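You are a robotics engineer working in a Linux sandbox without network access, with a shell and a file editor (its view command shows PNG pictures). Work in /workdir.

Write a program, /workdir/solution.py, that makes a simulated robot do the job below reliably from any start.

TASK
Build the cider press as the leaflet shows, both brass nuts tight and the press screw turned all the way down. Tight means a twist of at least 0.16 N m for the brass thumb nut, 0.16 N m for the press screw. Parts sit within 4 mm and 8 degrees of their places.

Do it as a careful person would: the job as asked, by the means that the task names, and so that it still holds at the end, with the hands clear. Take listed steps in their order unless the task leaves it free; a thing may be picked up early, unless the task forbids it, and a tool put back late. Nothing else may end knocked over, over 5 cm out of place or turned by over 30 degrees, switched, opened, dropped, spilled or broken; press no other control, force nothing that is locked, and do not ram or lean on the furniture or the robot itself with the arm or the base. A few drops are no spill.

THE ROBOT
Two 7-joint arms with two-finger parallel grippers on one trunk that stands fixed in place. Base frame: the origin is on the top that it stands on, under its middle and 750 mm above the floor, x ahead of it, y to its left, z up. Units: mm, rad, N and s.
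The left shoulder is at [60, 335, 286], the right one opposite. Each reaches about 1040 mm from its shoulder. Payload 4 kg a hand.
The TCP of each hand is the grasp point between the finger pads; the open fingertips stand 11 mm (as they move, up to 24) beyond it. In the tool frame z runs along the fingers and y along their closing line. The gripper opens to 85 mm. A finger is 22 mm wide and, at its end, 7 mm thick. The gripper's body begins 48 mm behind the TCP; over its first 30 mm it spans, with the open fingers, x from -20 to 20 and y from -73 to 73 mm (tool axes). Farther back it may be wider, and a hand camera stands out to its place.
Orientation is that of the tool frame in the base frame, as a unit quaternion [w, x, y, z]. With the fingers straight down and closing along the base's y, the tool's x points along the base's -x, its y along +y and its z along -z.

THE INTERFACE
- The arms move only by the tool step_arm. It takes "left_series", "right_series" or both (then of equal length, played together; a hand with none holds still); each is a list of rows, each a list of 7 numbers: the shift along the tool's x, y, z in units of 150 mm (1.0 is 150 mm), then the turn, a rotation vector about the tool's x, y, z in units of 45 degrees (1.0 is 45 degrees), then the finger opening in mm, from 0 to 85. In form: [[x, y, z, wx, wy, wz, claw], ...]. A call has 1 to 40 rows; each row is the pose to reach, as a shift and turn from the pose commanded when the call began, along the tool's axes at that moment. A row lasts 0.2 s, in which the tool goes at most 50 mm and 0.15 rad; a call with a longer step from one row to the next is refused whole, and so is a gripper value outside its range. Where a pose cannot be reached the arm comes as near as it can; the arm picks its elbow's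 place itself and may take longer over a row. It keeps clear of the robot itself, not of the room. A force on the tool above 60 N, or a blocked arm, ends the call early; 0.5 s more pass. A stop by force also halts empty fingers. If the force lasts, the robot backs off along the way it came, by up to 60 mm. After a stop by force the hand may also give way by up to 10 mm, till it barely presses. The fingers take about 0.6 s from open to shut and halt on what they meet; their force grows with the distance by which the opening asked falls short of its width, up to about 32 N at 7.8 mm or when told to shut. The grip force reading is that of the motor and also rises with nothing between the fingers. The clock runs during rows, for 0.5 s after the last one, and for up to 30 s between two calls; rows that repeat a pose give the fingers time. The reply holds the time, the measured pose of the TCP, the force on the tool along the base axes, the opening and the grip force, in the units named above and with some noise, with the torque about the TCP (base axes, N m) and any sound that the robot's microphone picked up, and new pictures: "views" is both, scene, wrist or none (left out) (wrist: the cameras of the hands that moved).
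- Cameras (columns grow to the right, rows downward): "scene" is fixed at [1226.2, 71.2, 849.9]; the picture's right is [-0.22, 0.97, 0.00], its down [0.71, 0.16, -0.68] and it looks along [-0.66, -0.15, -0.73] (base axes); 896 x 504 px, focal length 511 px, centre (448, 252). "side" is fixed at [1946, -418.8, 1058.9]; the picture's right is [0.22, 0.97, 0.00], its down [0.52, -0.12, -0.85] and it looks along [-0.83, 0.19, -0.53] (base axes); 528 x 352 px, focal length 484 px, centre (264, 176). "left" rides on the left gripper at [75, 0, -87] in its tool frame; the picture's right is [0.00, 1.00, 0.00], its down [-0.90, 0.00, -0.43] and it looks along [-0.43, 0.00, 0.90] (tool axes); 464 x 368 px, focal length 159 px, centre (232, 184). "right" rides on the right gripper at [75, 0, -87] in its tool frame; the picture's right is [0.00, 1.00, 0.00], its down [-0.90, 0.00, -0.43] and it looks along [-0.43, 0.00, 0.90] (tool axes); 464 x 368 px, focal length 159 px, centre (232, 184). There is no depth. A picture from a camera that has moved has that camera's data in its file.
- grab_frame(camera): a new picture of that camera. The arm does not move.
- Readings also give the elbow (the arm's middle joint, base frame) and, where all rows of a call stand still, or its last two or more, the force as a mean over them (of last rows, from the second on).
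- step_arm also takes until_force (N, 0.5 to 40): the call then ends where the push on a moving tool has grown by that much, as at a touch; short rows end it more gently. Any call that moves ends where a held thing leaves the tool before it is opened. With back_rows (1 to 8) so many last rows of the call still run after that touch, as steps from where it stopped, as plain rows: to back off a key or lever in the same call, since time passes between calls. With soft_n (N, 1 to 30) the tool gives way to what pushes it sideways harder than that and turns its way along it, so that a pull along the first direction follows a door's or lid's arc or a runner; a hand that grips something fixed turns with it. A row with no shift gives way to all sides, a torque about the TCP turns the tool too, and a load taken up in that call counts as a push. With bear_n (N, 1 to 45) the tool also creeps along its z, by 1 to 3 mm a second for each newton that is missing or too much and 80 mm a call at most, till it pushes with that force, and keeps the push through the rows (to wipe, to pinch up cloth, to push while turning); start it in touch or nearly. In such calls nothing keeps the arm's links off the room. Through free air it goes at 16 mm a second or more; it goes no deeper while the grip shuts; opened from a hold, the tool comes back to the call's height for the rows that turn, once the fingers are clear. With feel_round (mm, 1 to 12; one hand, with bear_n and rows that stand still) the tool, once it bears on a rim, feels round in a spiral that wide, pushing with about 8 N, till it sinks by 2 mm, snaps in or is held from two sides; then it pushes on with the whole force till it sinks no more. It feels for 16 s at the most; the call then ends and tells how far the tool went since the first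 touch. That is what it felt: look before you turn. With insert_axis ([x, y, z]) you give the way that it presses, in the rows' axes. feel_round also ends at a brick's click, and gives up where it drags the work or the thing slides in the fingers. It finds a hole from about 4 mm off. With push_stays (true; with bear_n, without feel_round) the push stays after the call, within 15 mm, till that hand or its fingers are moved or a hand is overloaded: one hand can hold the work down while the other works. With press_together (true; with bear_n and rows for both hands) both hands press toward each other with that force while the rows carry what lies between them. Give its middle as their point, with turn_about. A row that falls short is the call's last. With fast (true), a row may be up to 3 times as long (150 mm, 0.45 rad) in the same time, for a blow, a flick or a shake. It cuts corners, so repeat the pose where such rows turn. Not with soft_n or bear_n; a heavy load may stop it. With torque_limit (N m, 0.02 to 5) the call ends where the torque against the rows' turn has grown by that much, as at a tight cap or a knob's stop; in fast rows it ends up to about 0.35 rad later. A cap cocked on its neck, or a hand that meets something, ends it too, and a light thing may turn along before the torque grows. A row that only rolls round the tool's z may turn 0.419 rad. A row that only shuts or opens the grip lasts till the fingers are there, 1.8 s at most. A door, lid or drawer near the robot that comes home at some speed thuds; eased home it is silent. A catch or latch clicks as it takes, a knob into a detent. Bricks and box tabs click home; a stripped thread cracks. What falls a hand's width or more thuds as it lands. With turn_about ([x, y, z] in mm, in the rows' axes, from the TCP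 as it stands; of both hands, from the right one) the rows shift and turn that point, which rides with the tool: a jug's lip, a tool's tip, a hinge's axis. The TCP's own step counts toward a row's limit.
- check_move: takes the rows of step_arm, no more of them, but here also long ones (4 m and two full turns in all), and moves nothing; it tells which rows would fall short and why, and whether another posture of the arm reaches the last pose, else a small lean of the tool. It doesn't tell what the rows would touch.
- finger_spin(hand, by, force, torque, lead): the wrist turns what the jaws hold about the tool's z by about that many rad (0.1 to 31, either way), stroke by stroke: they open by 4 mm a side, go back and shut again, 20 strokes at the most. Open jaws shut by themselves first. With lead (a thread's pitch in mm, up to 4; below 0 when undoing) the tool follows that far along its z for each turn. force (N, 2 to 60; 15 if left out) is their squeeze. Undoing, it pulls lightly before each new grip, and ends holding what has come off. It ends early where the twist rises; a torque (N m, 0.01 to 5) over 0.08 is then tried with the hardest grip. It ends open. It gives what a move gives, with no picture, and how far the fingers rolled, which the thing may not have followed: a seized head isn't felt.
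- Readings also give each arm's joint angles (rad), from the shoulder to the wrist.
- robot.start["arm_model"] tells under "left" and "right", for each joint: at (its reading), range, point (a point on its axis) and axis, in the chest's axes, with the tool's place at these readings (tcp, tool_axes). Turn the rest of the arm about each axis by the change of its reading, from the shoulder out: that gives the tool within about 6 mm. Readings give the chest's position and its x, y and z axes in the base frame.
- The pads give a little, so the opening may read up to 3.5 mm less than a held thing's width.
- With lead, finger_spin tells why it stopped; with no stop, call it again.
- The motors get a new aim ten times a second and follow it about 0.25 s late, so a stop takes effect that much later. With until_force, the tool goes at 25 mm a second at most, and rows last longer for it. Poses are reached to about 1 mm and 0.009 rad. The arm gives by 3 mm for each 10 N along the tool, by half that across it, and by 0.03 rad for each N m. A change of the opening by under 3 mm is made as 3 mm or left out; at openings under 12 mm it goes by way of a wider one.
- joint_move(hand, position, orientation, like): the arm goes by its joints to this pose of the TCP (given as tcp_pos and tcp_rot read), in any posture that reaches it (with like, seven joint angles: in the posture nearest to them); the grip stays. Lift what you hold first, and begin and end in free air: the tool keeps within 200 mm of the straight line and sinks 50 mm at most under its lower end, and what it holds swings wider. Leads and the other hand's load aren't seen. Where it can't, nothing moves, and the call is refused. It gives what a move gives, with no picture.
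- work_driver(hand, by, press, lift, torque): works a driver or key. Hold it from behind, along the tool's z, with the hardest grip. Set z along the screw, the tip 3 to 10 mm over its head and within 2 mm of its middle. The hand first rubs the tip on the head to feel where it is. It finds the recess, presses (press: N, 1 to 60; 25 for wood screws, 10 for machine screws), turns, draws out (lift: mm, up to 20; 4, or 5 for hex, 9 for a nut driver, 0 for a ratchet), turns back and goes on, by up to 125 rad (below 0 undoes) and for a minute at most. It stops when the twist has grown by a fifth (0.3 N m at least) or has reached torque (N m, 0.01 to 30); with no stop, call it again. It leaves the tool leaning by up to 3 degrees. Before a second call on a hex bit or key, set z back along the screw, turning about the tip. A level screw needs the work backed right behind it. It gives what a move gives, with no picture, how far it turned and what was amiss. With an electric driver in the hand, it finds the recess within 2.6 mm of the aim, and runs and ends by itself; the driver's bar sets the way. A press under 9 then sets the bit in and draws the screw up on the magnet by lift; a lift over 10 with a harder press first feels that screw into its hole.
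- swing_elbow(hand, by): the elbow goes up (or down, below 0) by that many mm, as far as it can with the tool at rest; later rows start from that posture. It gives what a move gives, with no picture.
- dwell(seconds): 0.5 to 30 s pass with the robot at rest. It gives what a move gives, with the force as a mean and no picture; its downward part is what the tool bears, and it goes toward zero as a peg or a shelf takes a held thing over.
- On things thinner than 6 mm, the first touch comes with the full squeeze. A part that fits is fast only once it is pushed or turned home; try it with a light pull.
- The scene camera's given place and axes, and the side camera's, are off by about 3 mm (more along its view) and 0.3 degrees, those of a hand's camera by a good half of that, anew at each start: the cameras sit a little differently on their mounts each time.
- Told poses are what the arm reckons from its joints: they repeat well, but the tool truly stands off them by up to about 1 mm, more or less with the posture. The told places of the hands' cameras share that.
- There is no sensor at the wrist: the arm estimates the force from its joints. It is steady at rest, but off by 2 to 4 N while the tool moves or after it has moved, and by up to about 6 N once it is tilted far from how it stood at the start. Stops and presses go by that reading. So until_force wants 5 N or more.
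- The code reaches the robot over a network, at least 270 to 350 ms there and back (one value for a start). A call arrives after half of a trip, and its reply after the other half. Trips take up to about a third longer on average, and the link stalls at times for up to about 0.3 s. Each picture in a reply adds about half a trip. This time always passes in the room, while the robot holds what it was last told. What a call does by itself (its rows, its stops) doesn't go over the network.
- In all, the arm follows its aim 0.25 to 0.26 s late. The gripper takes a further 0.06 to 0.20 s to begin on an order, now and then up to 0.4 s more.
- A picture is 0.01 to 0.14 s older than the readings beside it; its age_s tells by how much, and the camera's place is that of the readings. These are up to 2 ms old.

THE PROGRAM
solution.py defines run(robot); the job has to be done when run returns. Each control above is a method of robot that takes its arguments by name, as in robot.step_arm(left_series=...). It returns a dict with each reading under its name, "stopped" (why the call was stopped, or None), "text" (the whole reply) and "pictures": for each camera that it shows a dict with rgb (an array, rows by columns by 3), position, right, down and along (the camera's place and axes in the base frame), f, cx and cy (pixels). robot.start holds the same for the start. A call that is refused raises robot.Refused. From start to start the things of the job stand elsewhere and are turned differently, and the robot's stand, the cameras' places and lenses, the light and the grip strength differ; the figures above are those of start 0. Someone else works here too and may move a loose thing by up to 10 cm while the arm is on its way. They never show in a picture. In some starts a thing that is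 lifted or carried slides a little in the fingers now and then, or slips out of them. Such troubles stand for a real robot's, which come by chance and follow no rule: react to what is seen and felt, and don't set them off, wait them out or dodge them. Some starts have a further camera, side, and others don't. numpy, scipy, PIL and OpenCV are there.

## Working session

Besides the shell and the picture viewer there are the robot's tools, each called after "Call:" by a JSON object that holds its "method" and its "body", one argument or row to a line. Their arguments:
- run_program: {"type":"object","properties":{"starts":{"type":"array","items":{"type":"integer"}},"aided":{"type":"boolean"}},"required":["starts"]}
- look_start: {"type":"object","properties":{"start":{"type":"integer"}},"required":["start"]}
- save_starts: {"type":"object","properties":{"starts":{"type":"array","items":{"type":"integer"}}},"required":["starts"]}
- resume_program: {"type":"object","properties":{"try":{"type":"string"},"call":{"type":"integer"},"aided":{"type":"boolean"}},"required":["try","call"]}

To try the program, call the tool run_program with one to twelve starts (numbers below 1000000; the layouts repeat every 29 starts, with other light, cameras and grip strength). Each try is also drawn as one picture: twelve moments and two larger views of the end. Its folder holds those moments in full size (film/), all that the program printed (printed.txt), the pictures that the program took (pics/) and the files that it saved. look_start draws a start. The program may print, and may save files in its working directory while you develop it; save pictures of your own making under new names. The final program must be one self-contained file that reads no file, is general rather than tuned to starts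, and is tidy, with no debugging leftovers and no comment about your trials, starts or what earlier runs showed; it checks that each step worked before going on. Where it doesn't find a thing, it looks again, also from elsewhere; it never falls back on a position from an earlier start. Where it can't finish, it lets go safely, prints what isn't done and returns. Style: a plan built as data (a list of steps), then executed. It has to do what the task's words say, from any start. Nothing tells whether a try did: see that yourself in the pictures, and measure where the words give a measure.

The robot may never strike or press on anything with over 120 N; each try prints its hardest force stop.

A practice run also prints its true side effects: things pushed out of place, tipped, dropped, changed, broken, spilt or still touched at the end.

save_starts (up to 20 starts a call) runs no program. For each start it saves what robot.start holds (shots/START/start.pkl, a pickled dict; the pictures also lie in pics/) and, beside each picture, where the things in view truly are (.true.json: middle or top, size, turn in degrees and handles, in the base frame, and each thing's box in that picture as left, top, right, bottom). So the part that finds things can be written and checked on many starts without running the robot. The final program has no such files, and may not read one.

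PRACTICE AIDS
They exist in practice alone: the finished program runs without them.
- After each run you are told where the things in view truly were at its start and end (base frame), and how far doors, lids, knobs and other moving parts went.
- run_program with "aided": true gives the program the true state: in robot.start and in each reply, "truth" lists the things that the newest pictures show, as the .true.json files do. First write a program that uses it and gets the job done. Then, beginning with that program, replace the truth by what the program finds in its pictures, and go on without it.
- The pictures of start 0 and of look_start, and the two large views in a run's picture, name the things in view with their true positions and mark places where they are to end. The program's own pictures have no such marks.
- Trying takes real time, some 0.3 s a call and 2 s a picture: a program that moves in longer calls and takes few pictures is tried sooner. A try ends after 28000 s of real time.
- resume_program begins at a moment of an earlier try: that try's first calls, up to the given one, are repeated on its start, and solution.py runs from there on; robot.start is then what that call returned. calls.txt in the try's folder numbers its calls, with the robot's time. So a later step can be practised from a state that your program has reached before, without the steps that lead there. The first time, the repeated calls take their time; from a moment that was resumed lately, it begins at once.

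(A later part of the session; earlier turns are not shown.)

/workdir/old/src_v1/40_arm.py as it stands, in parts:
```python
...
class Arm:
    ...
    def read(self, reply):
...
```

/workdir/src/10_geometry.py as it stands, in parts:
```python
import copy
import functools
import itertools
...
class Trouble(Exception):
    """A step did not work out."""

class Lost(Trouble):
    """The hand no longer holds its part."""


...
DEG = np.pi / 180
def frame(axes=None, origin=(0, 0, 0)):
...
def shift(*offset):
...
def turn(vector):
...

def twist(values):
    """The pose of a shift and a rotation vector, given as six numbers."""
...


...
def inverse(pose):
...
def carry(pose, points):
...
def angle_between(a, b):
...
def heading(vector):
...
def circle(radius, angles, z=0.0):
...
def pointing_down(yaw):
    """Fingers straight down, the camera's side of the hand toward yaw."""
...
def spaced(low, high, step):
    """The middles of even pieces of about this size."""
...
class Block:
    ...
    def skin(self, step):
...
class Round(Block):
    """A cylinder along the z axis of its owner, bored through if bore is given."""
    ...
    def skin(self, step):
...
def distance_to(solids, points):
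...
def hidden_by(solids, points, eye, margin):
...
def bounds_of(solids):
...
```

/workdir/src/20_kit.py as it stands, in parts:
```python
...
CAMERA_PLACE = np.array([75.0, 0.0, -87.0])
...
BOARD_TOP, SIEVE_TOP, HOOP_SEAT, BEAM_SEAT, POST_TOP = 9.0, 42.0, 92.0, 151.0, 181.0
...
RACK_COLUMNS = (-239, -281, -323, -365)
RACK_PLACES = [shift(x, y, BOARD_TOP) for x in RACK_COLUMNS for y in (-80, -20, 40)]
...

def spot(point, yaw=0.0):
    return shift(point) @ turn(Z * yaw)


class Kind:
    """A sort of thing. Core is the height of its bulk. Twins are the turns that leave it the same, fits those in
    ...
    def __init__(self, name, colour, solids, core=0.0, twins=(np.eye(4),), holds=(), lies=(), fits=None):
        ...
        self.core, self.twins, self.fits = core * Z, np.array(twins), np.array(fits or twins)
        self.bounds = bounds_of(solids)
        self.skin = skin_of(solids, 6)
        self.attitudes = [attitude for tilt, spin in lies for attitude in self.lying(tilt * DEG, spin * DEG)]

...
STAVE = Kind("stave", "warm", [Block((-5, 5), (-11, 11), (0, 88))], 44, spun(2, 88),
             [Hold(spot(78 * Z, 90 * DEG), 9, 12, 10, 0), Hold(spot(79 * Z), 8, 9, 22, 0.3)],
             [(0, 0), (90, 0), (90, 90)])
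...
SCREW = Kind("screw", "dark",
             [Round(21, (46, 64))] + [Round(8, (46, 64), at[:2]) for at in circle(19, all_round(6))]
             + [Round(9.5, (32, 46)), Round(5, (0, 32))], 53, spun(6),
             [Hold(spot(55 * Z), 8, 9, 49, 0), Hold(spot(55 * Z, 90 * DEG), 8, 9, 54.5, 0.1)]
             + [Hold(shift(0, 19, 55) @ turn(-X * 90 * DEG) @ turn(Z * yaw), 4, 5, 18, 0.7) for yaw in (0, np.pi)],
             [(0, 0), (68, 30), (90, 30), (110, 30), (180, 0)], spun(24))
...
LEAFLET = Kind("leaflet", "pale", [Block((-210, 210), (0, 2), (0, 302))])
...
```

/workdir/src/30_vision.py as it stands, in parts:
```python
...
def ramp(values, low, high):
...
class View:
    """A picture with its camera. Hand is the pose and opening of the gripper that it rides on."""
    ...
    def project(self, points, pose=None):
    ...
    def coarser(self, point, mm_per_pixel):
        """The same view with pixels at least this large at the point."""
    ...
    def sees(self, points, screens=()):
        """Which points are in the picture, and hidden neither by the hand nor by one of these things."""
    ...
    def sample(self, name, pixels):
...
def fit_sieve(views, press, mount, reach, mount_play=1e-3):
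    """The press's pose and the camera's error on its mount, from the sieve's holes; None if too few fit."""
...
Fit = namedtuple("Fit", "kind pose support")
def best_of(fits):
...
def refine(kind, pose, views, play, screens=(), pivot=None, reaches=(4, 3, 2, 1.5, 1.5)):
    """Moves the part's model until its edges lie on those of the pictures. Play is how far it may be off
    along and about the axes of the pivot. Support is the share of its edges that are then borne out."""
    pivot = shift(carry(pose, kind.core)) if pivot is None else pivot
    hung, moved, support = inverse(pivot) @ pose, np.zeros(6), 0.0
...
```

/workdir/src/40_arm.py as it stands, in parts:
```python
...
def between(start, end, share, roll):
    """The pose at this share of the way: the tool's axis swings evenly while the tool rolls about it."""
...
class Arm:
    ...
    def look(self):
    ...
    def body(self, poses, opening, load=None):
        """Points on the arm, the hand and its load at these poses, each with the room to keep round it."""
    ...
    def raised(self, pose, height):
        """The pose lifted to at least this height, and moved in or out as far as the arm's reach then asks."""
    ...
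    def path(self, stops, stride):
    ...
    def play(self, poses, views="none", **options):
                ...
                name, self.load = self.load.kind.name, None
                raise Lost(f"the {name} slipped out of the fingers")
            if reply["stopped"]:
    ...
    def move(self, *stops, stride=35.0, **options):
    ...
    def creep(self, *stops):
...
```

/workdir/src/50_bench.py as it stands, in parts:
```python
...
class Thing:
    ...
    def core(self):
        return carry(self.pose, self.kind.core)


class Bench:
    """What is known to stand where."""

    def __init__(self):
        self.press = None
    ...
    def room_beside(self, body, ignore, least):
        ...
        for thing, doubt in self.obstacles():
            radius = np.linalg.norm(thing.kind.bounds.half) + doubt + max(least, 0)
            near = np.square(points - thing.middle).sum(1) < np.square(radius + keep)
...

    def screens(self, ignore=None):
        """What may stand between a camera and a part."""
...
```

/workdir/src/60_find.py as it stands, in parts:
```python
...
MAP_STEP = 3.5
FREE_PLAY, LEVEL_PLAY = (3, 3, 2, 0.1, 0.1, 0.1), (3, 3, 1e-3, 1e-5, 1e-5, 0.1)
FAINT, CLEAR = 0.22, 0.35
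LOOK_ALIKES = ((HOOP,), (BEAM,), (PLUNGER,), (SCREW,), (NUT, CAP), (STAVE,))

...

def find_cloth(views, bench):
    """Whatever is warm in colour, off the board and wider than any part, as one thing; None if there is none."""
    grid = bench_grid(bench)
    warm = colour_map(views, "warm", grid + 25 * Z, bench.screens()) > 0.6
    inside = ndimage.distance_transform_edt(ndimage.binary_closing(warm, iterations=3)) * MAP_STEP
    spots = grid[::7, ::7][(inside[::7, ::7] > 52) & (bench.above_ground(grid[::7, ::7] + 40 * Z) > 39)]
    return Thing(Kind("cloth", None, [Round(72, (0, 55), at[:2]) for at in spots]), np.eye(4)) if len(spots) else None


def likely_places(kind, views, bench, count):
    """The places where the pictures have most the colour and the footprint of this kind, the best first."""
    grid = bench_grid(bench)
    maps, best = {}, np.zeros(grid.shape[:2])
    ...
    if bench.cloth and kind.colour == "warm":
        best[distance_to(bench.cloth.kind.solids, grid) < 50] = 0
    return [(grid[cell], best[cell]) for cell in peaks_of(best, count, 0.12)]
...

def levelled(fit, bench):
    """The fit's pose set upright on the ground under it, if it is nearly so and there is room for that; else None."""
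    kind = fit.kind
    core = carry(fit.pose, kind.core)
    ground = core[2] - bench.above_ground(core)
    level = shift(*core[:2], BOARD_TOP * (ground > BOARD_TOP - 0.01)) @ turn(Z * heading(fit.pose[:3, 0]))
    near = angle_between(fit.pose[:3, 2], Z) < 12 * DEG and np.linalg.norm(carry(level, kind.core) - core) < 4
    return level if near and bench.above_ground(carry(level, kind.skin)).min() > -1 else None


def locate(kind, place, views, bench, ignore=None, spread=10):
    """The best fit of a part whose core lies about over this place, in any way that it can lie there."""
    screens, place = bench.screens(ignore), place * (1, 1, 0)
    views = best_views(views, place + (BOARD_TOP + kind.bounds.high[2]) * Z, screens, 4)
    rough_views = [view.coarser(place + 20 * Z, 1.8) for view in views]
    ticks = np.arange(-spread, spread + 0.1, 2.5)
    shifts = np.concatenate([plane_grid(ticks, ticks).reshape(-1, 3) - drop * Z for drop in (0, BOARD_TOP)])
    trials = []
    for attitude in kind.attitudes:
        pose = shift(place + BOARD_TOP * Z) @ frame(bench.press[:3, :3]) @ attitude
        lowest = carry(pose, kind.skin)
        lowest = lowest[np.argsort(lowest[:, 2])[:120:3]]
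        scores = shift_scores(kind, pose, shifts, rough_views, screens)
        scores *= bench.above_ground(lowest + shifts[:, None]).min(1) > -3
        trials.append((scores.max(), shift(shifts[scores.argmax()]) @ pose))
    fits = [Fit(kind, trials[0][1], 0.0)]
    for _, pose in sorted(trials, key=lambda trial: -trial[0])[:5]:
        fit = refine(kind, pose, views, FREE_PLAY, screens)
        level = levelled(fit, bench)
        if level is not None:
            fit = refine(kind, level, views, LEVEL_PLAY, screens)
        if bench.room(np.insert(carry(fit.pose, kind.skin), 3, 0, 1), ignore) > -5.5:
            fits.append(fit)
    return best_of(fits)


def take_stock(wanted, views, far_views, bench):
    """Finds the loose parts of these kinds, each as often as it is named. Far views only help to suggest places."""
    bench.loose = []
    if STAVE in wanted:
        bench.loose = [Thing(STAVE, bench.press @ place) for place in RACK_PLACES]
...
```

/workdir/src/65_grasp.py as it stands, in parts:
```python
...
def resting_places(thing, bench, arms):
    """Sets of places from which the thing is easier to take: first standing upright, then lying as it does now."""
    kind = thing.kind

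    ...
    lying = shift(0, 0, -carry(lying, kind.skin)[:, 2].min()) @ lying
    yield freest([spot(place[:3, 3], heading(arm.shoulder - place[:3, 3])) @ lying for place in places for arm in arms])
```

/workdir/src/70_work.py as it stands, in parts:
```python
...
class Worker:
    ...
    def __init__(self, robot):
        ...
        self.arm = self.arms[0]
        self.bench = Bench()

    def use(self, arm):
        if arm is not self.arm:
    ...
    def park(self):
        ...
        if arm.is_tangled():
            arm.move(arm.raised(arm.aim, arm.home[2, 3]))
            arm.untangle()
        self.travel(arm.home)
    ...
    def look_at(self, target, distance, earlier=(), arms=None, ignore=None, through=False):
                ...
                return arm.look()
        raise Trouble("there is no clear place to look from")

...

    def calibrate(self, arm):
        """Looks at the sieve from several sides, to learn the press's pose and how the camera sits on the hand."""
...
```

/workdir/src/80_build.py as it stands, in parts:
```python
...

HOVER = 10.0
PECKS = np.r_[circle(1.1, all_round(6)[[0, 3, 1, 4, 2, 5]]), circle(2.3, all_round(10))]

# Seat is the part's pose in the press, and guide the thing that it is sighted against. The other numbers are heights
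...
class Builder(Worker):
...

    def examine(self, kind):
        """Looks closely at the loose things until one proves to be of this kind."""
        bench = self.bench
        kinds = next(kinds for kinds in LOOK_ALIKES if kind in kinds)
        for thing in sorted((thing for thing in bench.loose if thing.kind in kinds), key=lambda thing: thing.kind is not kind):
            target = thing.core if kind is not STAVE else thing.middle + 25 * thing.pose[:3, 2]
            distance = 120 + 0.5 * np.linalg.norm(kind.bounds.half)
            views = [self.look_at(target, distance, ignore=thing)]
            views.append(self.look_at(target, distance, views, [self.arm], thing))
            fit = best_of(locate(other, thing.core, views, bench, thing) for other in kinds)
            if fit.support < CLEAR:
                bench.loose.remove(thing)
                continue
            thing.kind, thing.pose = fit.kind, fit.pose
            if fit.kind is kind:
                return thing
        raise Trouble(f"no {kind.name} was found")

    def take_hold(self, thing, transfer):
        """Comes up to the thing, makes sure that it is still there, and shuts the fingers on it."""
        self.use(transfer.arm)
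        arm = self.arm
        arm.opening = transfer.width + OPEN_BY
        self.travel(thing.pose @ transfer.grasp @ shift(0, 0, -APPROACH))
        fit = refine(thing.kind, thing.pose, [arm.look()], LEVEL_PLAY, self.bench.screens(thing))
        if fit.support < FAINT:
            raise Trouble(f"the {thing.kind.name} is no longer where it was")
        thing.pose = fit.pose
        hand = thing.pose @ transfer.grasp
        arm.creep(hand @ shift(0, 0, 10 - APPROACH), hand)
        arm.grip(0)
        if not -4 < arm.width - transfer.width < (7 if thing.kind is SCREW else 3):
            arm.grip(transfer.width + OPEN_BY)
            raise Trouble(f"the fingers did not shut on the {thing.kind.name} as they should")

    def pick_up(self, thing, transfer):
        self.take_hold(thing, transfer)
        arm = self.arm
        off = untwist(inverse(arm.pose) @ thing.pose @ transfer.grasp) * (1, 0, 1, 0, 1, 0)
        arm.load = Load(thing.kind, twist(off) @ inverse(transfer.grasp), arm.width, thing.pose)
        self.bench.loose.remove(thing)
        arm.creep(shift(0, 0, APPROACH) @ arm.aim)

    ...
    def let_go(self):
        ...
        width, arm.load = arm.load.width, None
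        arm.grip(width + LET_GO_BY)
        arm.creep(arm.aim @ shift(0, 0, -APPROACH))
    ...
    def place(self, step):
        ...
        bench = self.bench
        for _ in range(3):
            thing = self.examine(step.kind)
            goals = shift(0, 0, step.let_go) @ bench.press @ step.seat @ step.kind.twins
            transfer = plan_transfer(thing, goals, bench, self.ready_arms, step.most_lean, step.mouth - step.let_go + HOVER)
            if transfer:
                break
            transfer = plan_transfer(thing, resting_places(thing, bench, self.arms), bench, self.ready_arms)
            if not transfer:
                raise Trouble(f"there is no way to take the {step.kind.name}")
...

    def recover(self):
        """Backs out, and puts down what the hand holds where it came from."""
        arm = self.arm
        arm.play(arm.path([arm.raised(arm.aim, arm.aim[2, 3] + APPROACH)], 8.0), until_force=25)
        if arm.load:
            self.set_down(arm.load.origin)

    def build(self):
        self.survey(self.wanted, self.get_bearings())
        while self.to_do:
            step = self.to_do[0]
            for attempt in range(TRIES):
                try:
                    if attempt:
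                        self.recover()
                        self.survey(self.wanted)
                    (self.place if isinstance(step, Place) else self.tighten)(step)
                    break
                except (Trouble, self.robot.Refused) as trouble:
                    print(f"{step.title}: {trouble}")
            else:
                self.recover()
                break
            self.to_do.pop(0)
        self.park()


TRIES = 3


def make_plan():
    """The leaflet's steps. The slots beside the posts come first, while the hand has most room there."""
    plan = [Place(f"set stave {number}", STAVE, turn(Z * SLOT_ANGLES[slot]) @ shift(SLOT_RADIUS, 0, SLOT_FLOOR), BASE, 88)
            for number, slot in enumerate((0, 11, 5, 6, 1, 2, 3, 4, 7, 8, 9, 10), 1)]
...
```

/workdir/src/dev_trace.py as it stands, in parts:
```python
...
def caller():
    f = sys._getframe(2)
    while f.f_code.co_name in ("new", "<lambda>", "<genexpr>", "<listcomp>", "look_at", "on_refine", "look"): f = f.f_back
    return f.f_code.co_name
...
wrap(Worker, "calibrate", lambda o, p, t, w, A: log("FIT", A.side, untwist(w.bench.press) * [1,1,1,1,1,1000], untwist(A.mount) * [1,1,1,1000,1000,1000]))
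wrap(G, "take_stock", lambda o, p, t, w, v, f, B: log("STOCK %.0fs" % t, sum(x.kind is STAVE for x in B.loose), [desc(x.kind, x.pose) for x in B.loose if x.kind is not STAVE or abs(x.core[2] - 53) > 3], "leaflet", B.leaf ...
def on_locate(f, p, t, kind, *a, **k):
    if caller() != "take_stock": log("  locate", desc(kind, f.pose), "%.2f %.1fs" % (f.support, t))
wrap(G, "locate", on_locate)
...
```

View /workdir/tmp/a.png

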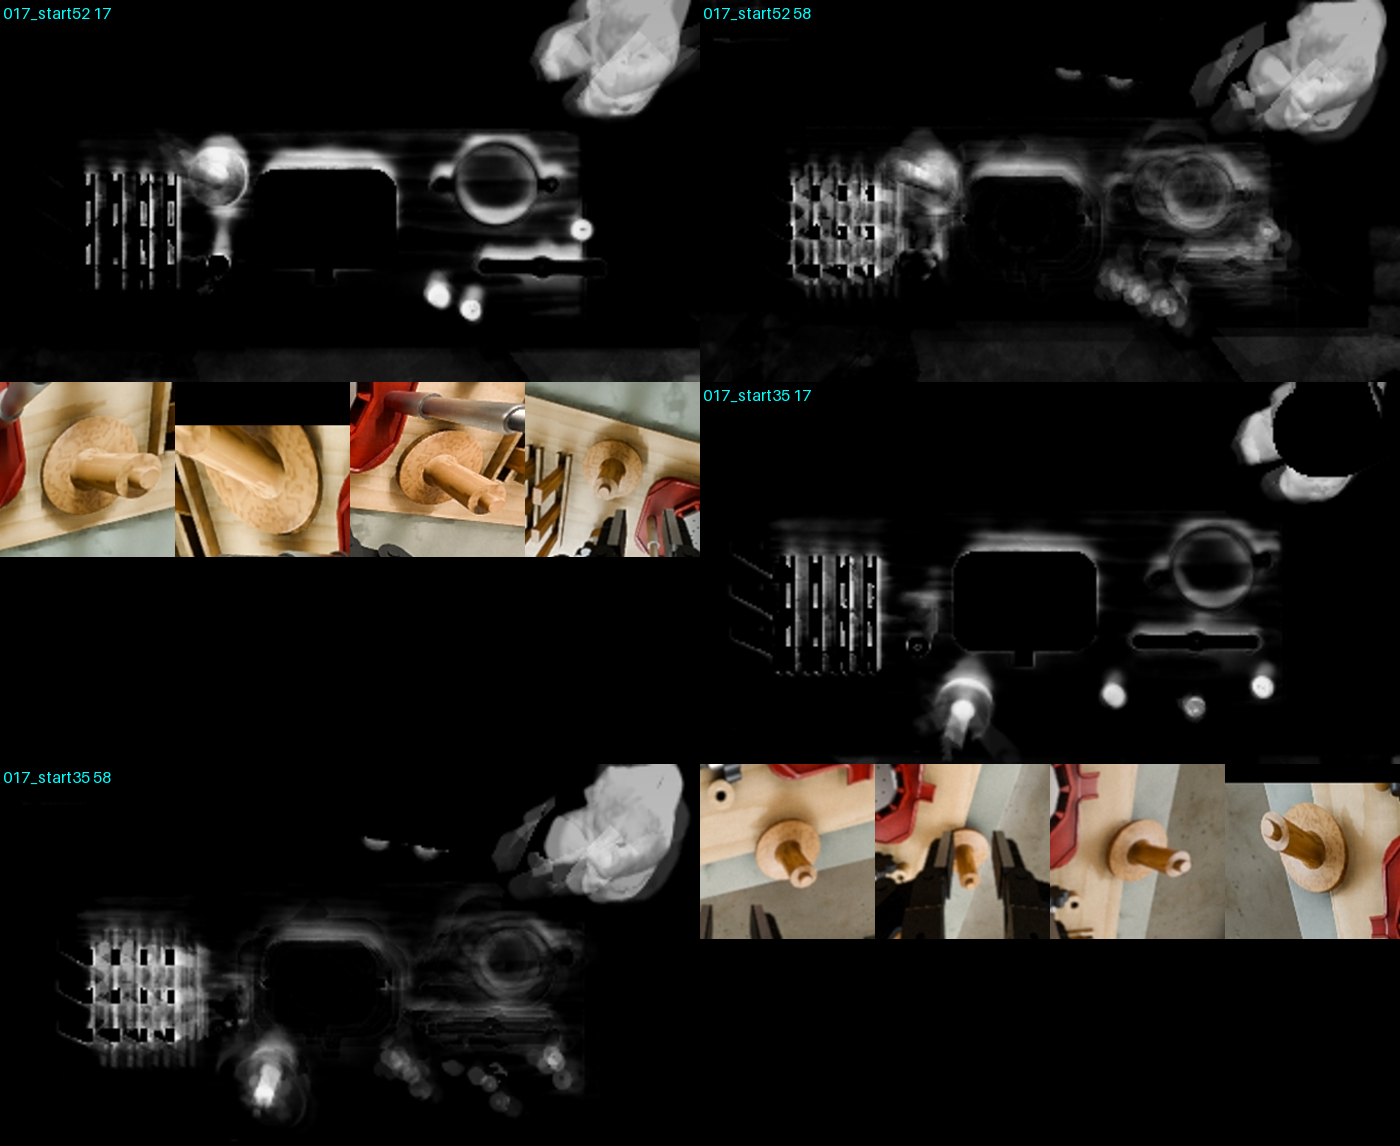

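```bash
cd /workdir && python - <<'E'
p='src/30_vision.py'; s=open(p).read()
s=s.replace("pivot = shift(carry(pose, kind.core)) if pivot is None else pivot","pivot = spot(carry(pose, kind.core), heading(pose[:3, 0])) if pivot is None else pivot")
open(p,'w').write(s)

p='src/10_geometry.py'; s=open(p).read()
s=s.replace("import copy\n","import contextlib\nimport copy\n")
s=s.replace('''def twist(values):''','''def spot(point, yaw=0.0):
    return shift(point) @ turn(Z * yaw)


def twist(values):''')
open(p,'w').write(s)
p='src/20_kit.py'; s=open(p).read()
s=s.replace('''def spot(point, yaw=0.0):
    return shift(point) @ turn(Z * yaw)


''','')
s=s.replace("        self.bounds = bounds_of(solids)\n","        self.bounds = bounds_of(solids)\n        self.size = np.linalg.norm(self.bounds.half)\n")
open(p,'w').write(s)
p='src/50_bench.py'; s=open(p).read()
s=s.replace("radius = np.linalg.norm(thing.kind.bounds.half) + doubt","radius = thing.kind.size + doubt")
s=s.replace('''    def screens(self''','''    def rack_place(self, kind, pose):
        """The pose squared up between the rack's rails, if it is that of a stave standing there; else None."""
        local = inverse(self.press) @ pose
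        x, y, z = carry(local, kind.core)
        column = min(RACK_COLUMNS, key=lambda column: abs(column - x))
        if kind is STAVE and abs(x - column) < 7 and -110 < y < 70 and z > 45 and abs(local[2, 2]) > 0.95:
            return self.press @ shift(column, y, BOARD_TOP)
        return None

    def screens(self''')
open(p,'w').write(s)

p='src/60_find.py'; s=open(p).read()
s=s.replace('''FREE_PLAY, LEVEL_PLAY = (3, 3, 2, 0.1, 0.1, 0.1), (3, 3, 1e-3, 1e-5, 1e-5, 0.1)
FAINT, CLEAR = 0.22, 0.35
''','''FREE_PLAY = (3, 3, 2, 0.1, 0.1, 0.1)
LEVEL_PLAY = (3, 3, 1e-3, 1e-5, 1e-5, 0.1)
RACK_PLAY = (0.08, 0.5, 1e-3, 1e-5, 1e-5, 1e-3)
FAINT, CLEAR, SURE = 0.22, 0.35, 0.55
''')
a=s.index('def find_cloth'); b=s.index('def likely_places')
s=s[:a]+'''def find_cloth(views, bench):
    """The largest patch of warm colour off the board, if it is larger than any part; else None."""
    grid = bench_grid(bench)
    warm = colour_map(views, "warm", grid + 25 * Z, bench.screens()) > 0.4
    patches, _ = ndimage.label(ndimage.binary_opening(warm & (bench.above_ground(grid + 40 * Z) > 39), iterations=2))
    cloth = patches == np.argmax(np.bincount(patches.ravel(), minlength=2)[1:]) + 1
    if cloth.sum() * MAP_STEP ** 2 < 13000:
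        return None
    return Thing(Kind("cloth", None, [Round(22, (0, 55), at[:2]) for at in grid[::8, ::8][cloth[::8, ::8]]]), np.eye(4))


'''+s[b:]
s=s.replace('''    """The places where the pictures have most the colour and the footprint of this kind, the best first."""''','''    """The places where the pictures have most the colour and footprint of this kind, each with how well it matches."""''')
s=s.replace("best[distance_to(bench.cloth.kind.solids, grid) < 50] = 0","best[distance_to(bench.cloth.kind.solids, grid) < 25] = 0")
a=s.index('def levelled')
s=s[:a]+'''def levelled(fit, bench):
    """The fit's pose set upright on the ground under it, if it is nearly so and there is room for that; else None."""
    kind = fit.kind
    core = carry(fit.pose, kind.core)
    ground = core[2] - bench.above_ground(core)
    level = spot((*core[:2], BOARD_TOP * (ground > BOARD_TOP - 0.01)), heading(fit.pose[:3, 0]))
    near = angle_between(fit.pose[:3, 2], Z) < 12 * DEG and np.linalg.norm(carry(level, kind.core) - core) < 4
    return level if near and bench.above_ground(carry(level, kind.skin)).min() > -1 else None


def refit(kind, pose, views, bench, ignore):
    """The fit of a part that has not changed its height or tilt."""
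    racked = bench.rack_place(kind, pose)
    if racked is None:
        return refine(kind, pose, views, LEVEL_PLAY, bench.screens(ignore))
    return refine(kind, racked, views, RACK_PLAY, bench.screens(ignore))


def colour_share(fit, views, screens):
    """How much of what the views should show of the part has its colour."""
    kind, values = fit.kind, [np.zeros(1)]
    for view in views:
        eye = carry(inverse(fit.pose), view.eye)
        points = carry(fit.pose, kind.skin[~hidden_by(kind.solids, kind.skin, eye, -0.2)])
        values.append(view.sample(kind.colour, view.project(points))[view.sees(points, screens)])
    return np.concatenate(values).mean()


def locate(kind, place, views, bench, ignore=None):
    """The best fit of a part whose core lies about over this place, in any way that it can lie there."""
    screens, place = bench.screens(ignore), place * (1, 1, 0)
    views = best_views(views, place + (BOARD_TOP + kind.bounds.high[2]) * Z, screens, 4)
    rough_views = [view.coarser(place + 20 * Z, 1.8) for view in views]
    spread = max(10, 0.4 * kind.size * (kind.colour == "warm"))
    ticks = spaced(-spread - 1.25, spread + 1.25, 2.5)
    shifts = np.concatenate([plane_grid(ticks, ticks).reshape(-1, 3) - drop * Z for drop in (0, BOARD_TOP)])
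    trials = []
    for attitude in kind.attitudes:
        pose = shift(place + BOARD_TOP * Z) @ frame(bench.press[:3, :3]) @ attitude
        lowest = carry(pose, kind.skin)
        lowest = lowest[np.argsort(lowest[:, 2])[:120:3]]
        scores = shift_scores(kind, pose, shifts, rough_views, screens)
        scores *= bench.above_ground(lowest + shifts[:, None]).min(1) > -3
        trials.append((scores.max(), shift(shifts[scores.argmax()]) @ pose))
    fits = [Fit(kind, trials[0][1], 0.0)]
    for _, pose in sorted(trials, key=lambda trial: -trial[0])[:6]:
        fit = refine(kind, pose, views, FREE_PLAY, screens)
        level = levelled(fit, bench)
        if level is not None:
            fit = refit(kind, level, views, bench, ignore)
        if bench.room(np.insert(carry(fit.pose, kind.skin), 3, 0, 1), ignore) > -5.5:
            fits.append(fit._replace(support=fit.support * ramp(colour_share(fit, views, screens), 0, 0.45)))
    return best_of(fits)
'''
open(p,'w').write(s)

p='src/70_work.py'; s=open(p).read()
s=s.replace('''            arm.move(arm.raised(arm.aim, arm.home[2, 3]))
            arm.untangle()''','''            with contextlib.suppress(Trouble):
                arm.move(arm.raised(arm.aim, arm.home[2, 3]))
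            arm.untangle()''')
a=s.index('    def calibrate')
s=s[:a]+'''    def close_views(self, target, distance, ignore=None):
        views = [self.look_at(target, distance, ignore=ignore)]
        return views + [self.look_at(target, distance, views, [self.arm], ignore)]

    def calibrate(self, arm):
        """Looks at the sieve from several sides, to learn the press's pose and how the camera sits on the hand."""
        self.use(arm)
        bench, views = self.bench, []
        outward = heading(bench.press[:3, 3] - arm.shoulder)
        for aside, height, yaw in CALIBRATION_TOUR:
            eye = shift(carry(bench.press, height * Z)) @ pointing_down(outward + yaw * DEG) @ shift(aside * Y)
            pose = eye @ shift(-CAMERA_PLACE)
            while bench.room(arm.body([pose], arm.opening)) < 18:
                pose = shift(0, 0, 10) @ pose
            self.travel(pose)
            views.append(arm.look())
            if len(views) == 1:
                bench.press, _ = fit_sieve(views, bench.press, arm.mount, 16)
        bench.press, arm.mount = fit_sieve(views, bench.press, arm.mount, 6, 1)
        for view in views:
            view.pose = view.told @ arm.mount
        return views

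    def get_bearings(self):
        """Finds the press, takes both hands out of the way and calibrates their cameras. Gives the views taken."""
        hands = {arm.side: (arm.pose, arm.width) for arm in self.arms}
        views = [View(picture, hand=hands.get(name)) for name, picture in self.robot.start["pictures"].items()]
        self.bench.press = find_press(views)
        for self.arm in self.arms:
            self.arm.opening = 24.0
            self.park()
        views = [view for arm in self.arms for view in self.calibrate(arm)]
        self.bench.loose = [Thing(STAVE, self.bench.press @ place) for place in RACK_PLACES]
        return views

    def search(self, kinds, count, views, far_views):
        """Adds up to so many things of these kinds to the loose ones. Doubtful places get a closer look."""
        bench, doubtful = self.bench, []
        enough = len(bench.loose) + count
        for place, match in likely_places(kinds[0], views + far_views, bench, count + 4):
            if len(bench.loose) < enough:
                fit = best_of(locate(kind, place, views, bench) for kind in kinds)
                if fit.support > SURE:
                    bench.loose.append(Thing(fit.kind, fit.pose))
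                else:
                    doubtful.append((fit.support + match, carry(fit.pose, fit.kind.core) if fit.support > FAINT else place))
        for _, place in sorted(doubtful, key=lambda pair: -pair[0]):
            if len(bench.loose) < enough:
                with contextlib.suppress(NoOutlook):
                    close = self.close_views(np.r_[place[:2], BOARD_TOP + kinds[0].bounds.middle[2]], 170 + kinds[0].size / 2)
                    fit = best_of(locate(kind, place, close, bench) for kind in kinds)
                    if fit.support > CLEAR:
                        bench.loose.append(Thing(fit.kind, fit.pose))

    def survey(self, wanted, earlier=()):
        """Looks all over the bench, checks the known loose things and searches for the missing ones."""
        bench, views = self.bench, list(earlier)
        aside = circle(25, 2.4 * next(self.surveys))
        for place in SURVEY_TOUR:
            views.append(self.look_at(carry(bench.press, aside + (*place, 45)), 260, through=True))
        far_views = self.room_views()
        bench.leaflet = bench.leaflet or find_leaflet(views + far_views, bench)
        bench.cloth = None
        bench.cloth = find_cloth(views + far_views, bench)
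        for thing in list(bench.loose):
            close = best_views(views, thing.top, bench.screens(thing), 4)
            if refit(thing.kind, thing.pose, close, bench, thing).support < FAINT:
                bench.loose.remove(thing)
        for kinds in LOOK_ALIKES:
            missing = sum(kind in kinds for kind in wanted) - sum(thing.kind in kinds for thing in bench.loose)
            if missing > 0:
                self.search(kinds, missing, views, far_views)
'''
s=s.replace("        self.bench = Bench()\n","        self.bench = Bench()\n        self.surveys = itertools.count()\n")
s=s.replace('raise Trouble("there is no clear place to look from")','raise NoOutlook("there is no clear place to look from")')
open(p,'w').write(s)
p='src/10_geometry.py'; s=open(p).read()
s=s.replace('''class Lost(Trouble):
    """The hand no longer holds its part."""
''','''class NoOutlook(Trouble):
    """No hand camera can be brought to see a place."""
''')
open(p,'w').write(s)
p='src/40_arm.py'; s=open(p).read()
s=s.replace("raise Lost(","raise Trouble(")
open(p,'w').write(s)
p='src/50_bench.py'; s=open(p).read()
s=s.replace('''        return carry(self.pose, self.kind.core)

''','''        return carry(self.pose, self.kind.core)

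    @property
    def top(self):
        return np.r_[self.core[:2], carry(self.pose, self.kind.skin)[:, 2].max()]

''',1)
open(p,'w').write(s)

p='src/80_build.py'; s=open(p).read()
a=s.index('    def examine'); b=s.index('    def pick_up')
s=s[:a]+'''    def examine(self, kind):
        """A loose thing of this kind. Unless the rack holds it in place, it is looked at closely from two sides."""
        bench = self.bench
        kinds = next(kinds for kinds in LOOK_ALIKES if kind in kinds)
        for thing in sorted((thing for thing in bench.loose if thing.kind in kinds), key=lambda thing: thing.kind is not kind):
            if bench.rack_place(thing.kind, thing.pose) is not None:
                return thing
            views = self.close_views(thing.core, 120 + kind.size / 2, thing)
            fit = best_of(locate(other, thing.core, views, bench, thing) for other in kinds)
            if fit.support < CLEAR:
                bench.loose.remove(thing)
                raise Trouble(f"the {thing.kind.name} is no longer where it was")
            thing.kind, thing.pose = fit.kind, fit.pose
            if fit.kind is kind:
                return thing
        raise Trouble(f"no {kind.name} was found")

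    def take_hold(self, thing, transfer):
        """Comes up to the thing, makes sure that it is still there, and shuts the fingers on it."""
        self.use(transfer.arm)
        arm = self.arm
        arm.opening = transfer.opening
        self.travel(thing.pose @ transfer.grasp @ shift(0, 0, -APPROACH))
        fit = refit(thing.kind, thing.pose, [arm.look()], self.bench, thing)
        if fit.support < FAINT:
            raise Trouble(f"the {thing.kind.name} is no longer where it was")
        thing.pose = fit.pose
        hand = thing.pose @ transfer.grasp
        arm.creep(hand @ shift(0, 0, 10 - APPROACH), hand)
        arm.grip(0)
        if not -4 < arm.width - transfer.width < (7 if thing.kind is SCREW else 3):
            arm.grip(transfer.opening)
            raise Trouble(f"the fingers did not shut on the {thing.kind.name} as they should")

'''+s[b:]
s=s.replace('''        self.take_hold(thing, transfer)
        arm = self.arm
        off = untwist''','''        try:
            self.take_hold(thing, transfer)
        finally:
            self.bench.loose.remove(thing)
        arm = self.arm
        off = untwist''').replace("        self.bench.loose.remove(thing)\n        arm.creep(shift(0, 0, APPROACH)","        arm.creep(shift(0, 0, APPROACH)")
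s=s.replace("arm.grip(width + LET_GO_BY)","arm.grip(width + LET_GO_BY)")
s=s.replace("@ step.kind.twins\n","@ step.kind.fits\n")
s=s.replace('''            transfer = plan_transfer(thing, resting_places(thing, bench, self.arms), bench, self.ready_arms)
''','''            rests = (np.array(poses) for poses in resting_places(thing, bench, self.arms) if poses)
            transfer = next(filter(None, (plan_transfer(thing, poses, bench, self.ready_arms) for poses in rests)), None)
''')
s=s.replace("for _ in range(3):\n            thing = self.examine","for _ in range(4):\n            thing = self.examine")
a=s.index('    def recover'); b=s.index('def make_plan')
s=s[:a]+'''    def recover(self):
        """Backs out, and puts down what the hand holds where it came from."""
        arm = self.arm
        with contextlib.suppress(Trouble):
            arm.play(arm.path([arm.raised(arm.aim, arm.aim[2, 3] + APPROACH)], 8.0), until_force=25)
        if arm.is_tangled():
            self.park()
        if arm.load:
            self.set_down(arm.load.origin)

    def carry_out(self, step):
        """Tries a step several times, looking round anew in between. Tells whether it was done."""
        for attempt in range(TRIES):
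            try:
                if attempt:
                    self.recover()
                    self.survey(self.wanted)
                (self.place if isinstance(step, Place) else self.tighten)(step)
                return True
            except (Trouble, self.robot.Refused) as trouble:
                print(f"{step.title}: {trouble}")
        return False

    def build(self):
        self.survey(self.wanted, self.get_bearings())
        while self.to_do and self.carry_out(self.to_do[0]):
            self.to_do.pop(0)
        for action in [self.recover] * bool(self.to_do) + [self.park]:
            with contextlib.suppress(Trouble, self.robot.Refused):
                action()


'''+s[b:]
s=s.replace("HOVER = 10.0\n","HOVER = 10.0\nTRIES = 4\n")
open(p,'w').write(s)

p='src/65_grasp.py'; s=open(p).read()
s=s.replace('''    """Sets of places from which the thing is easier to take: first standing upright, then lying as it does now."""''','''    """Sets of places from which the thing is easier to take: first standing upright, then lying as it does now
    with its top toward a shoulder."""''')
s=s.replace("yield freest([spot(place[:3, 3], heading(arm.shoulder - place[:3, 3])) @ lying for place in places for arm in arms])","yield freest([spot(place[:3, 3], heading(arms[1].shoulder - place[:3, 3])) @ lying for place in places])")
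open(p,'w').write(s)

p='src/dev_trace.py'; s=open(p).read()
s=s.replace('"look_at", "on_refine", "look")','"look_at", "on_refine", "look", "best_of", "refit", "close_views", "on_locate", "on_share")')
s=s.replace('''wrap(G, "take_stock", lambda o, p, t, w, v, f, B: log("STOCK %.0fs" % t, sum(x.kind is STAVE for x in B.loose), [desc(x.kind, x.pose) for x in B.loose if x.kind is not STAVE or abs(x.core[2] - 53) > 3], "leaflet", B.leaflet and desc(LEAFLET, B.leaflet.pose)))''',
'''def on_survey(o, p, t, w, *a):
    B = w.bench
    log("STOCK %.0fs" % t, sum(x.kind is STAVE for x in B.loose), " ".join(desc(x.kind, x.pose) for x in B.loose if B.rack_place(x.kind, x.pose) is None), "leaflet", bool(B.leaflet), "cloth", bool(B.cloth))
wrap(Worker, "survey", on_survey)
SHARE = {}
def on_share(o, p, t, fit, *a): SHARE[fit.pose.tobytes()] = o
wrap(G, "colour_share", on_share)''')
s=s.replace('''def on_locate(f, p, t, kind, *a, **k):
    if caller() != "take_stock": log("  locate", desc(kind, f.pose), "%.2f %.1fs" % (f.support, t))''','''def on_locate(f, p, t, kind, place, views, *a, **k):
    log("  locate", caller(), len(views), desc(kind, f.pose), "%.2f col %.2f %.1fs" % (f.support, SHARE.get(f.pose.tobytes(), 0), t))''')
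open(p,'w').write(s)
E
cd tmp && export OMP_NUM_THREADS=1 && (python t_plan.py 0 6 'screw' > s1.txt 2>&1 & python t_plan.py 6 11 'screw' > s2.txt 2>&1; wait; cat s1.txt s2.txt | grep -A3 rest)
cat > t_s2.py <<'E'
from tv import *
for run in RUNS[int(sys.argv[1]):int(sys.argv[2])]:
    B,vs,room,T=survey(run); t=time.time()
    B.loose=[Thing(STAVE,B.press@p) for p in RACK_PLACES]
    B.leaflet=find_leaflet(vs+room,B); B.cloth=find_cloth(vs+room,B); out=[]
    for kinds,n in zip(LOOK_ALIKES,(1,1,1,1,3)):
        e=len(B.loose)+n
        for place,m in likely_places(kinds[0],vs+room,B,n+2):
            if len(B.loose)>=e: break
            f=best_of(locate(k,place,vs,B) for k in kinds)
            sc=B.screens(); c=colour_share(f,best_views(vs,place+(9+f.kind.bounds.high[2])*Z,sc,4),sc)
            out.append("%s m%.2f s%.2f c%.2f"%(f.kind.name if f.support>SURE else desc(B,f),m,f.support,c))
            if f.support>SURE: B.loose.append(Thing(f.kind,f.pose))
    print(run,B.cloth and len(B.cloth.kind.solids),'%.0fs'%(time.time()-t),' | '.join(out))
E
(python t_s2.py 0 6 > s1.txt 2>&1 & python t_s2.py 6 11 > s2.txt 2>&1; wait; cat s1.txt s2.txt)
```

```text
   screw(-147.4,-33.3,32.9 t91 a-1 y90.4) l 18.0 14.0 [-11.8   7.8  55. ] lean 10/10 ease 1.00/0.53 -> rest 4.0s
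   screw(210.0,-10.0,33.6 t91 a175 y-93.5) l 54.5 14.0 [ 7.8 -4.5 55. ] lean 1/1 ease 1.00/1.00 -> rest 4.0s
   screw(210.0,15.0,33.6 t91 a177 y-91.6) l 54.5 14.0 [ 7.8 -4.5 55. ] lean 1/1 ease 1.00/1.00 -> rest 3.9s
017_start38
   screw(-172.4,-98.7,33.9 t89 a83 y171.8) r 54.5 14.0 [ 6.7 -3.9 50.5] lean 29/60 ease 1.00/1.00  0.4s
017_start41
   screw(-154.2,-32.6,32.8 t91 a15 y106.1) l 18.0 14.0 [-13.    8.9  55. ] lean 21/21 ease 1.00/1.00 -> rest 5.7s
   screw(210.0,65.0,33.6 t91 a129 y-140.3) r 54.5 14.0 [ 6.  -3.4 49.2] lean 41/50 ease 0.15/1.00  0.3s
017_start42
   screw(42.8,124.5,34.4 t89 a-7 y82.2) l 49.0 14.0 [ 3.4 -6.  49.2] lean 47/50 ease 1.00/0.99  0.3s
--
   screw(-200.5,-98.3,33.4 t89 a142 y-129.6) l 18.0 14.0 [-12.1   7.   55. ] lean 1/1 ease 1.00/1.00 -> rest 3.2s
   screw(210.0,15.0,33.5 t89 a177 y-95.5) l 54.5 14.0 [ 7.5 -4.3 52.7] lean 14/14 ease 1.00/1.00 -> rest 4.0s
   screw(210.0,65.0,33.5 t89 a-180 y-91.7) l 54.5 14.0 [ 6.8 -3.9 50.5] lean 29/60 ease 1.00/1.00  0.2s
017_start48
   screw(-99.4,-141.5,33.6 t92 a75 y169.1) l 54.5 14.0 [ 5.3 -3.  53.4] lean 17/17 ease 1.00/1.00 -> rest 3.5s
   screw(210.0,-10.0,33.8 t92 a175 y-91.5) l 54.5 14.0 [ 5.5 -3.2 55. ] lean 2/2 ease 1.00/1.00 -> rest 4.2s
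   screw(210.0,65.0,33.8 t92 a-180 y-85.8) l 54.5 14.0 [ 6.8 -3.9 50.5] lean 32/60 ease 1.00/1.00  0.2s
017_start52
  missing put the plunger in
016_start10 38 59s hoop m0.59 s0.57 c0.57 | beam m0.78 s0.68 c0.70 | plunger(-165.9,65.0,21.0 t0 a-40 y20.0) m0.42 s0.51 c0.70 | plunger(-263.8,-57.6,21.0 t0 a0 y-0.0) m0.23 s0.00 c0.58 | plunger(292.2,-108.1,50.2 t118 a-64 y119.8) m0.23 s0.06 c0.20 | screw(-59.7,-148.8,33.4 t92 a118 y-149.5) m0.48 s0.43 c0.36 | screw(-355.1,339.2,34.1 t69 a11 y67.8) m0.46 s0.19 c0.88 | screw(175.5,61.6,62.0 t0 a0 y-0.0) m0.40 s0.00 c0.21 | nut m0.72 s0.68 c0.63 | nut(117.7,-163.5,15.3 t58 a-94 y-90.1) m0.70 s0.39 c0.56 | cap m0.60 s0.66 c0.67 | cap(-52.4,-134.3,21.4 t17 a-97 y-90.0) m0.39 s0.25 c0.44 | nut(-159.9,-67.1,21.4 t32 a31 y30.0) m0.34 s0.45 c0.61
017_start29 40 61s hoop(266.4,52.8,17.0 t0 a144 y0.1) m0.64 s0.52 c0.57 | hoop(159.7,122.7,17.0 t0 a0 y0.0) m0.19 s0.00 c0.16 | hoop(165.0,-19.0,17.0 t0 a0 y0.0) m0.16 s0.00 c0.13 | beam(266.1,-60.9,18.0 t0 a-131 y0.2) m0.79 s0.54 c0.59 | plunger(-165.2,64.8,21.0 t0 a-27 y0.0) m0.37 s0.38 c0.55 | plunger(299.3,-165.9,41.9 t117 a7 y-172.5) m0.17 s0.06 c0.19 | plunger(299.7,-160.5,51.1 t117 a5 y-172.6) m0.14 s0.05 c0.18 | screw(-181.9,-21.9,34.1 t91 a83 y173.7) m0.61 s0.37 c0.57 | screw(185.6,49.9,34.0 t67 a133 y-172.5) m0.47 s0.12 c0.47 | screw(333.6,47.3,33.4 t70 a-70 y-10.2) m0.42 s0.12 c0.37 | nut(412.7,-51.3,11.9 t28 a-6 y-0.1) m0.67 s0.32 c0.57 | nut(358.3,-157.6,14.8 t61 a177 y-180.0) m0.62 s0.28 c0.56 | cap(282.7,-153.2,17.0 t0 a17 y119.9) m0.53 s0.51 c0.39 | cap(-164.1,66.5,21.0 t20 a30 y30.0) m0.32 s0.28 c0.85 | nut(-124.8,72.2,24.1 t62 a-176 y179.9) m0.28 s0.21 c0.59
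017_start33 39 52s hoop m0.56 s0.57 c0.46 | beam m0.79 s0.63 c0.62 | plunger(-165.4,65.3,21.0 t0 a-65 y10.0) m0.40 s0.51 c0.84 | plunger(289.5,-102.6,51.2 t116 a-74 y112.3) m0.30 s0.05 c0.33 | plunger(-249.8,-54.0,21.0 t0 a0 y-0.0) m0.28 s0.00 c0.60 | screw(-64.3,181.7,25.5 t68 a157 y-147.9) m0.43 s0.45 c0.86 | screw(-376.8,340.3,25.6 t114 a171 y-63.6) m0.40 s0.19 c0.88 | screw(-365.6,333.8,34.6 t64 a-4 y50.8) m0.39 s0.17 c0.86 | nut m0.60 s0.62 c0.58 | cap m0.52 s0.57 c0.80 | nut m0.44 s0.56 c0.90
017_start35 40 50s hoop(290.6,50.1,17.0 t0 a134 y10.4) m0.64 s0.55 c0.60 | hoop(201.4,-39.5,17.0 t0 a-104 y79.8) m0.17 s0.06 c0.35 | hoop(166.5,76.1,17.0 t0 a4 y147.9) m0.17 s0.04 c0.18 | beam m0.79 s0.55 c0.65 | plunger m0.40 s0.63 c0.44 | screw(-147.4,-33.3,32.9 t91 a-1 y90.4) m0.52 s0.46 c0.54 | screw(214.1,30.1,32.8 t89 a-117 y-28.5) m0.45 s0.14 c0.45 | screw(-367.5,334.3,34.4 t68 a-9 y46.3) m0.44 s0.17 c0.84 | nut m0.72 s0.59 c0.75 | cap m0.67 s0.60 c0.57 | nut(264.6,-166.1,11.2 t16 a-99 y-120.0) m0.47 s0.53 c0.47 | nut(-64.2,-129.3,19.0 t0 a0 y0.0) m0.34 s0.00 c0.51 | cap(12.5,87.6,26.3 t65 a92 y89.8) m0.29 s0.33 c0.49
017_start38 38 58s hoop m0.66 s0.59 c0.60 | beam m0.73 s0.74 c0.80 | plunger(-165.8,65.0,21.0 t0 a-86 y0.0) m0.35 s0.43 c0.42 | plunger(-265.5,10.8,21.0 t0 a0 y-0.0) m0.17 s0.00 c0.31 | plunger(-279.5,7.3,12.0 t0 a0 y-0.0) m0.17 s0.00 c0.33 | screw(-172.4,-98.7,33.9 t89 a83 y171.8) m0.46 s0.47 c0.42 | screw(175.5,54.6,62.0 t0 a0 y-0.0) m0.45 s0.00 c0.24 | screw(327.7,31.7,62.0 t0 a0 y-0.0) m0.38 s0.00 c0.19 | nut m0.62 s0.66 c0.65 | nut(105.5,-164.3,14.1 t52 a-87 y-89.7) m0.61 s0.46 c0.46 | cap(44.0,-147.9,17.0 t0 a-46 y150.1) m0.41 s0.50 c0.32 | cap(-163.6,67.9,20.9 t16 a-5 y0.0) m0.37 s0.34 c0.67 | nut(-261.8,7.1,22.5 t45 a179 y180.0) m0.35 s0.45 c0.42
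017_start41 38 62s hoop(286.4,66.9,17.0 t0 a-38 y-179.1) m0.67 s0.54 c0.65 | hoop(173.7,125.7,17.0 t0 a12 y5.9) m0.18 s0.03 c0.17 | hoop(390.8,136.7,17.0 t0 a0 y-0.0) m0.16 s0.00 c0.24 | beam m0.81 s0.68 c0.70 | plunger(-165.6,65.3,21.0 t0 a59 y-20.0) m0.45 s0.41 c0.66 | plunger(290.7,-114.2,28.6 t7 a-135 y-140.0) m0.22 s0.05 c0.20 | plunger(-267.3,-57.6,21.0 t0 a0 y-0.0) m0.20 s0.00 c0.42 | screw(-154.2,-32.6,32.8 t91 a15 y106.1) m0.62 s0.42 c0.71 | screw(210.5,66.0,33.3 t70 a-121 y-63.7) m0.48 s0.17 c0.51 | screw(350.4,65.9,34.2 t66 a-73 y-18.6) m0.43 s0.18 c0.49 | nut m0.59 s0.59 c0.66 | nut(274.1,-140.0,19.0 t0 a-113 y-180.0) m0.59 s0.43 c0.50 | cap(46.0,-144.3,17.0 t0 a-171 y-119.9) m0.44 s0.42 c0.35 | cap(-254.3,17.9,26.2 t42 a179 y180.0) m0.33 s0.32 c0.60 | nut(-148.5,97.7,23.6 t91 a-119 y60.2) m0.31 s0.29 c0.76
017_start42 38 60s hoop(265.8,52.8,17.0 t0 a175 y-0.0) m0.63 s0.53 c0.62 | hoop(117.8,80.3,7.3 t2 a-142 y148.6) m0.19 s0.09 c0.36 | hoop(160.9,123.8,17.0 t0 a-84 y111.5) m0.16 s0.05 c0.27 | beam m0.79 s0.56 c0.68 | plunger(-165.1,65.4,21.0 t0 a-74 y0.0) m0.42 s0.47 c0.58 | plunger(201.2,-63.5,49.0 t118 a-80 y97.6) m0.20 s0.07 c0.21 | plunger(40.8,93.0,12.0 t0 a0 y0.0) m0.18 s0.00 c0.30 | screw(42.8,124.5,34.4 t89 a-7 y82.2) m0.48 s0.44 c0.58 | screw(184.9,50.7,32.8 t64 a131 y-174.3) m0.47 s0.15 c0.45 | screw(334.0,45.9,33.9 t69 a-69 y-13.8) m0.43 s0.16 c0.42 | nut m0.69 s0.63 c0.69 | cap m0.65 s0.69 c0.71 | nut m0.63 s0.68 c0.50
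017_start46 45 53s hoop m0.60 s0.57 c0.64 | beam m0.69 s0.58 c0.60 | plunger(-165.4,65.4,21.0 t0 a-69 y20.0) m0.42 s0.43 c0.63 | plunger(-220.1,-69.7,12.0 t0 a0 y-0.0) m0.21 s0.00 c0.36 | plunger(-337.3,30.0,21.0 t0 a0 y-0.0) m0.17 s0.00 c0.49 | screw(-200.3,-98.2,33.6 t89 a142 y-130.3) m0.50 s0.40 c0.49 | screw(-332.4,333.0,53.0 t0 a6 y10.0) m0.47 s0.17 c0.89 | screw(201.9,84.3,62.0 t0 a0 y-0.0) m0.36 s0.00 c0.24 | nut m0.64 s0.58 c0.64 | cap m0.63 s0.62 c0.56 | nut m0.52 s0.57 c0.45
017_start48 37 52s hoop m0.51 s0.59 c0.49 | beam m0.76 s0.64 c0.62 | plunger(-165.6,65.4,21.0 t0 a-71 y0.0) m0.42 s0.45 c0.69 | plunger(-269.0,-59.3,21.0 t0 a0 y-0.0) m0.27 s0.00 c0.63 | plunger(112.5,-17.3,21.0 t0 a0 y-0.0) m0.26 s0.00 c0.34 | screw(-99.4,-141.5,33.6 t92 a75 y169.2) m0.42 s0.33 c0.32 | screw(-356.6,341.0,34.2 t69 a12 y71.2) m0.41 s0.21 c0.86 | screw(394.3,35.3,62.0 t0 a0 y-0.0) m0.38 s0.00 c0.22 | nut m0.79 s0.62 c0.71 | nut m0.66 s0.65 c0.87 | cap m0.65 s0.70 c0.58
017_start52 39 58s hoop(264.0,52.7,17.0 t0 a-3 y0.2) m0.61 s0.49 c0.52 | hoop(377.0,-3.7,10.6 t3 a17 y123.1) m0.17 s0.05 c0.20 | hoop(158.5,122.0,17.0 t0 a133 y166.7) m0.16 s0.03 c0.15 | beam(334.4,-74.3,18.0 t0 a-8 y-1.0) m0.82 s0.53 c0.74 | plunger(-165.9,64.9,21.0 t0 a-22 y-70.0) m0.43 s0.47 c0.62 | plunger(205.0,-119.5,21.0 t0 a147 y-0.0) m0.33 s0.07 c0.28 | plunger(9.3,68.5,21.0 t0 a0 y0.0) m0.32 s0.00 c0.45 | screw m0.52 s0.62 c0.48 | cap m0.71 s0.65 c0.76 | nut(396.6,-16.2,19.0 t0 a23 y60.0) m0.70 s0.51 c0.77 | nut m0.68 s0.64 c0.70 | nut(371.5,-58.7,24.1 t90 a-88 y91.7) m0.52 s0.36 c0.71 | cap(-148.8,-38.8,26.3 t56 a-175 y-179.6) m0.52 s0.23 c0.48
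017_start55 40 54s hoop m0.49 s0.62 c0.67 | beam m0.75 s0.69 c0.70 | plunger(-165.4,65.3,21.0 t0 a-42 y-30.0) m0.41 s0.53 c0.80 | plunger(137.0,-6.8,21.0 t0 a0 y-0.0) m0.23 s0.00 c0.29 | plunger(339.3,-86.8,49.7 t121 a-72 y105.3) m0.20 s0.08 c0.23 | screw(-183.6,-41.3,34.7 t90 a-75 y15.4) m0.62 s0.48 c0.69 | screw(413.5,82.6,53.0 t0 a0 y-0.0) m0.34 s0.00 c0.29 | screw(277.1,75.5,62.0 t0 a0 y-0.0) m0.33 s0.00 c0.26 | nut m0.72 s0.71 c0.69 | cap m0.68 s0.67 c0.86 | nut m0.66 s0.71 c0.86
```

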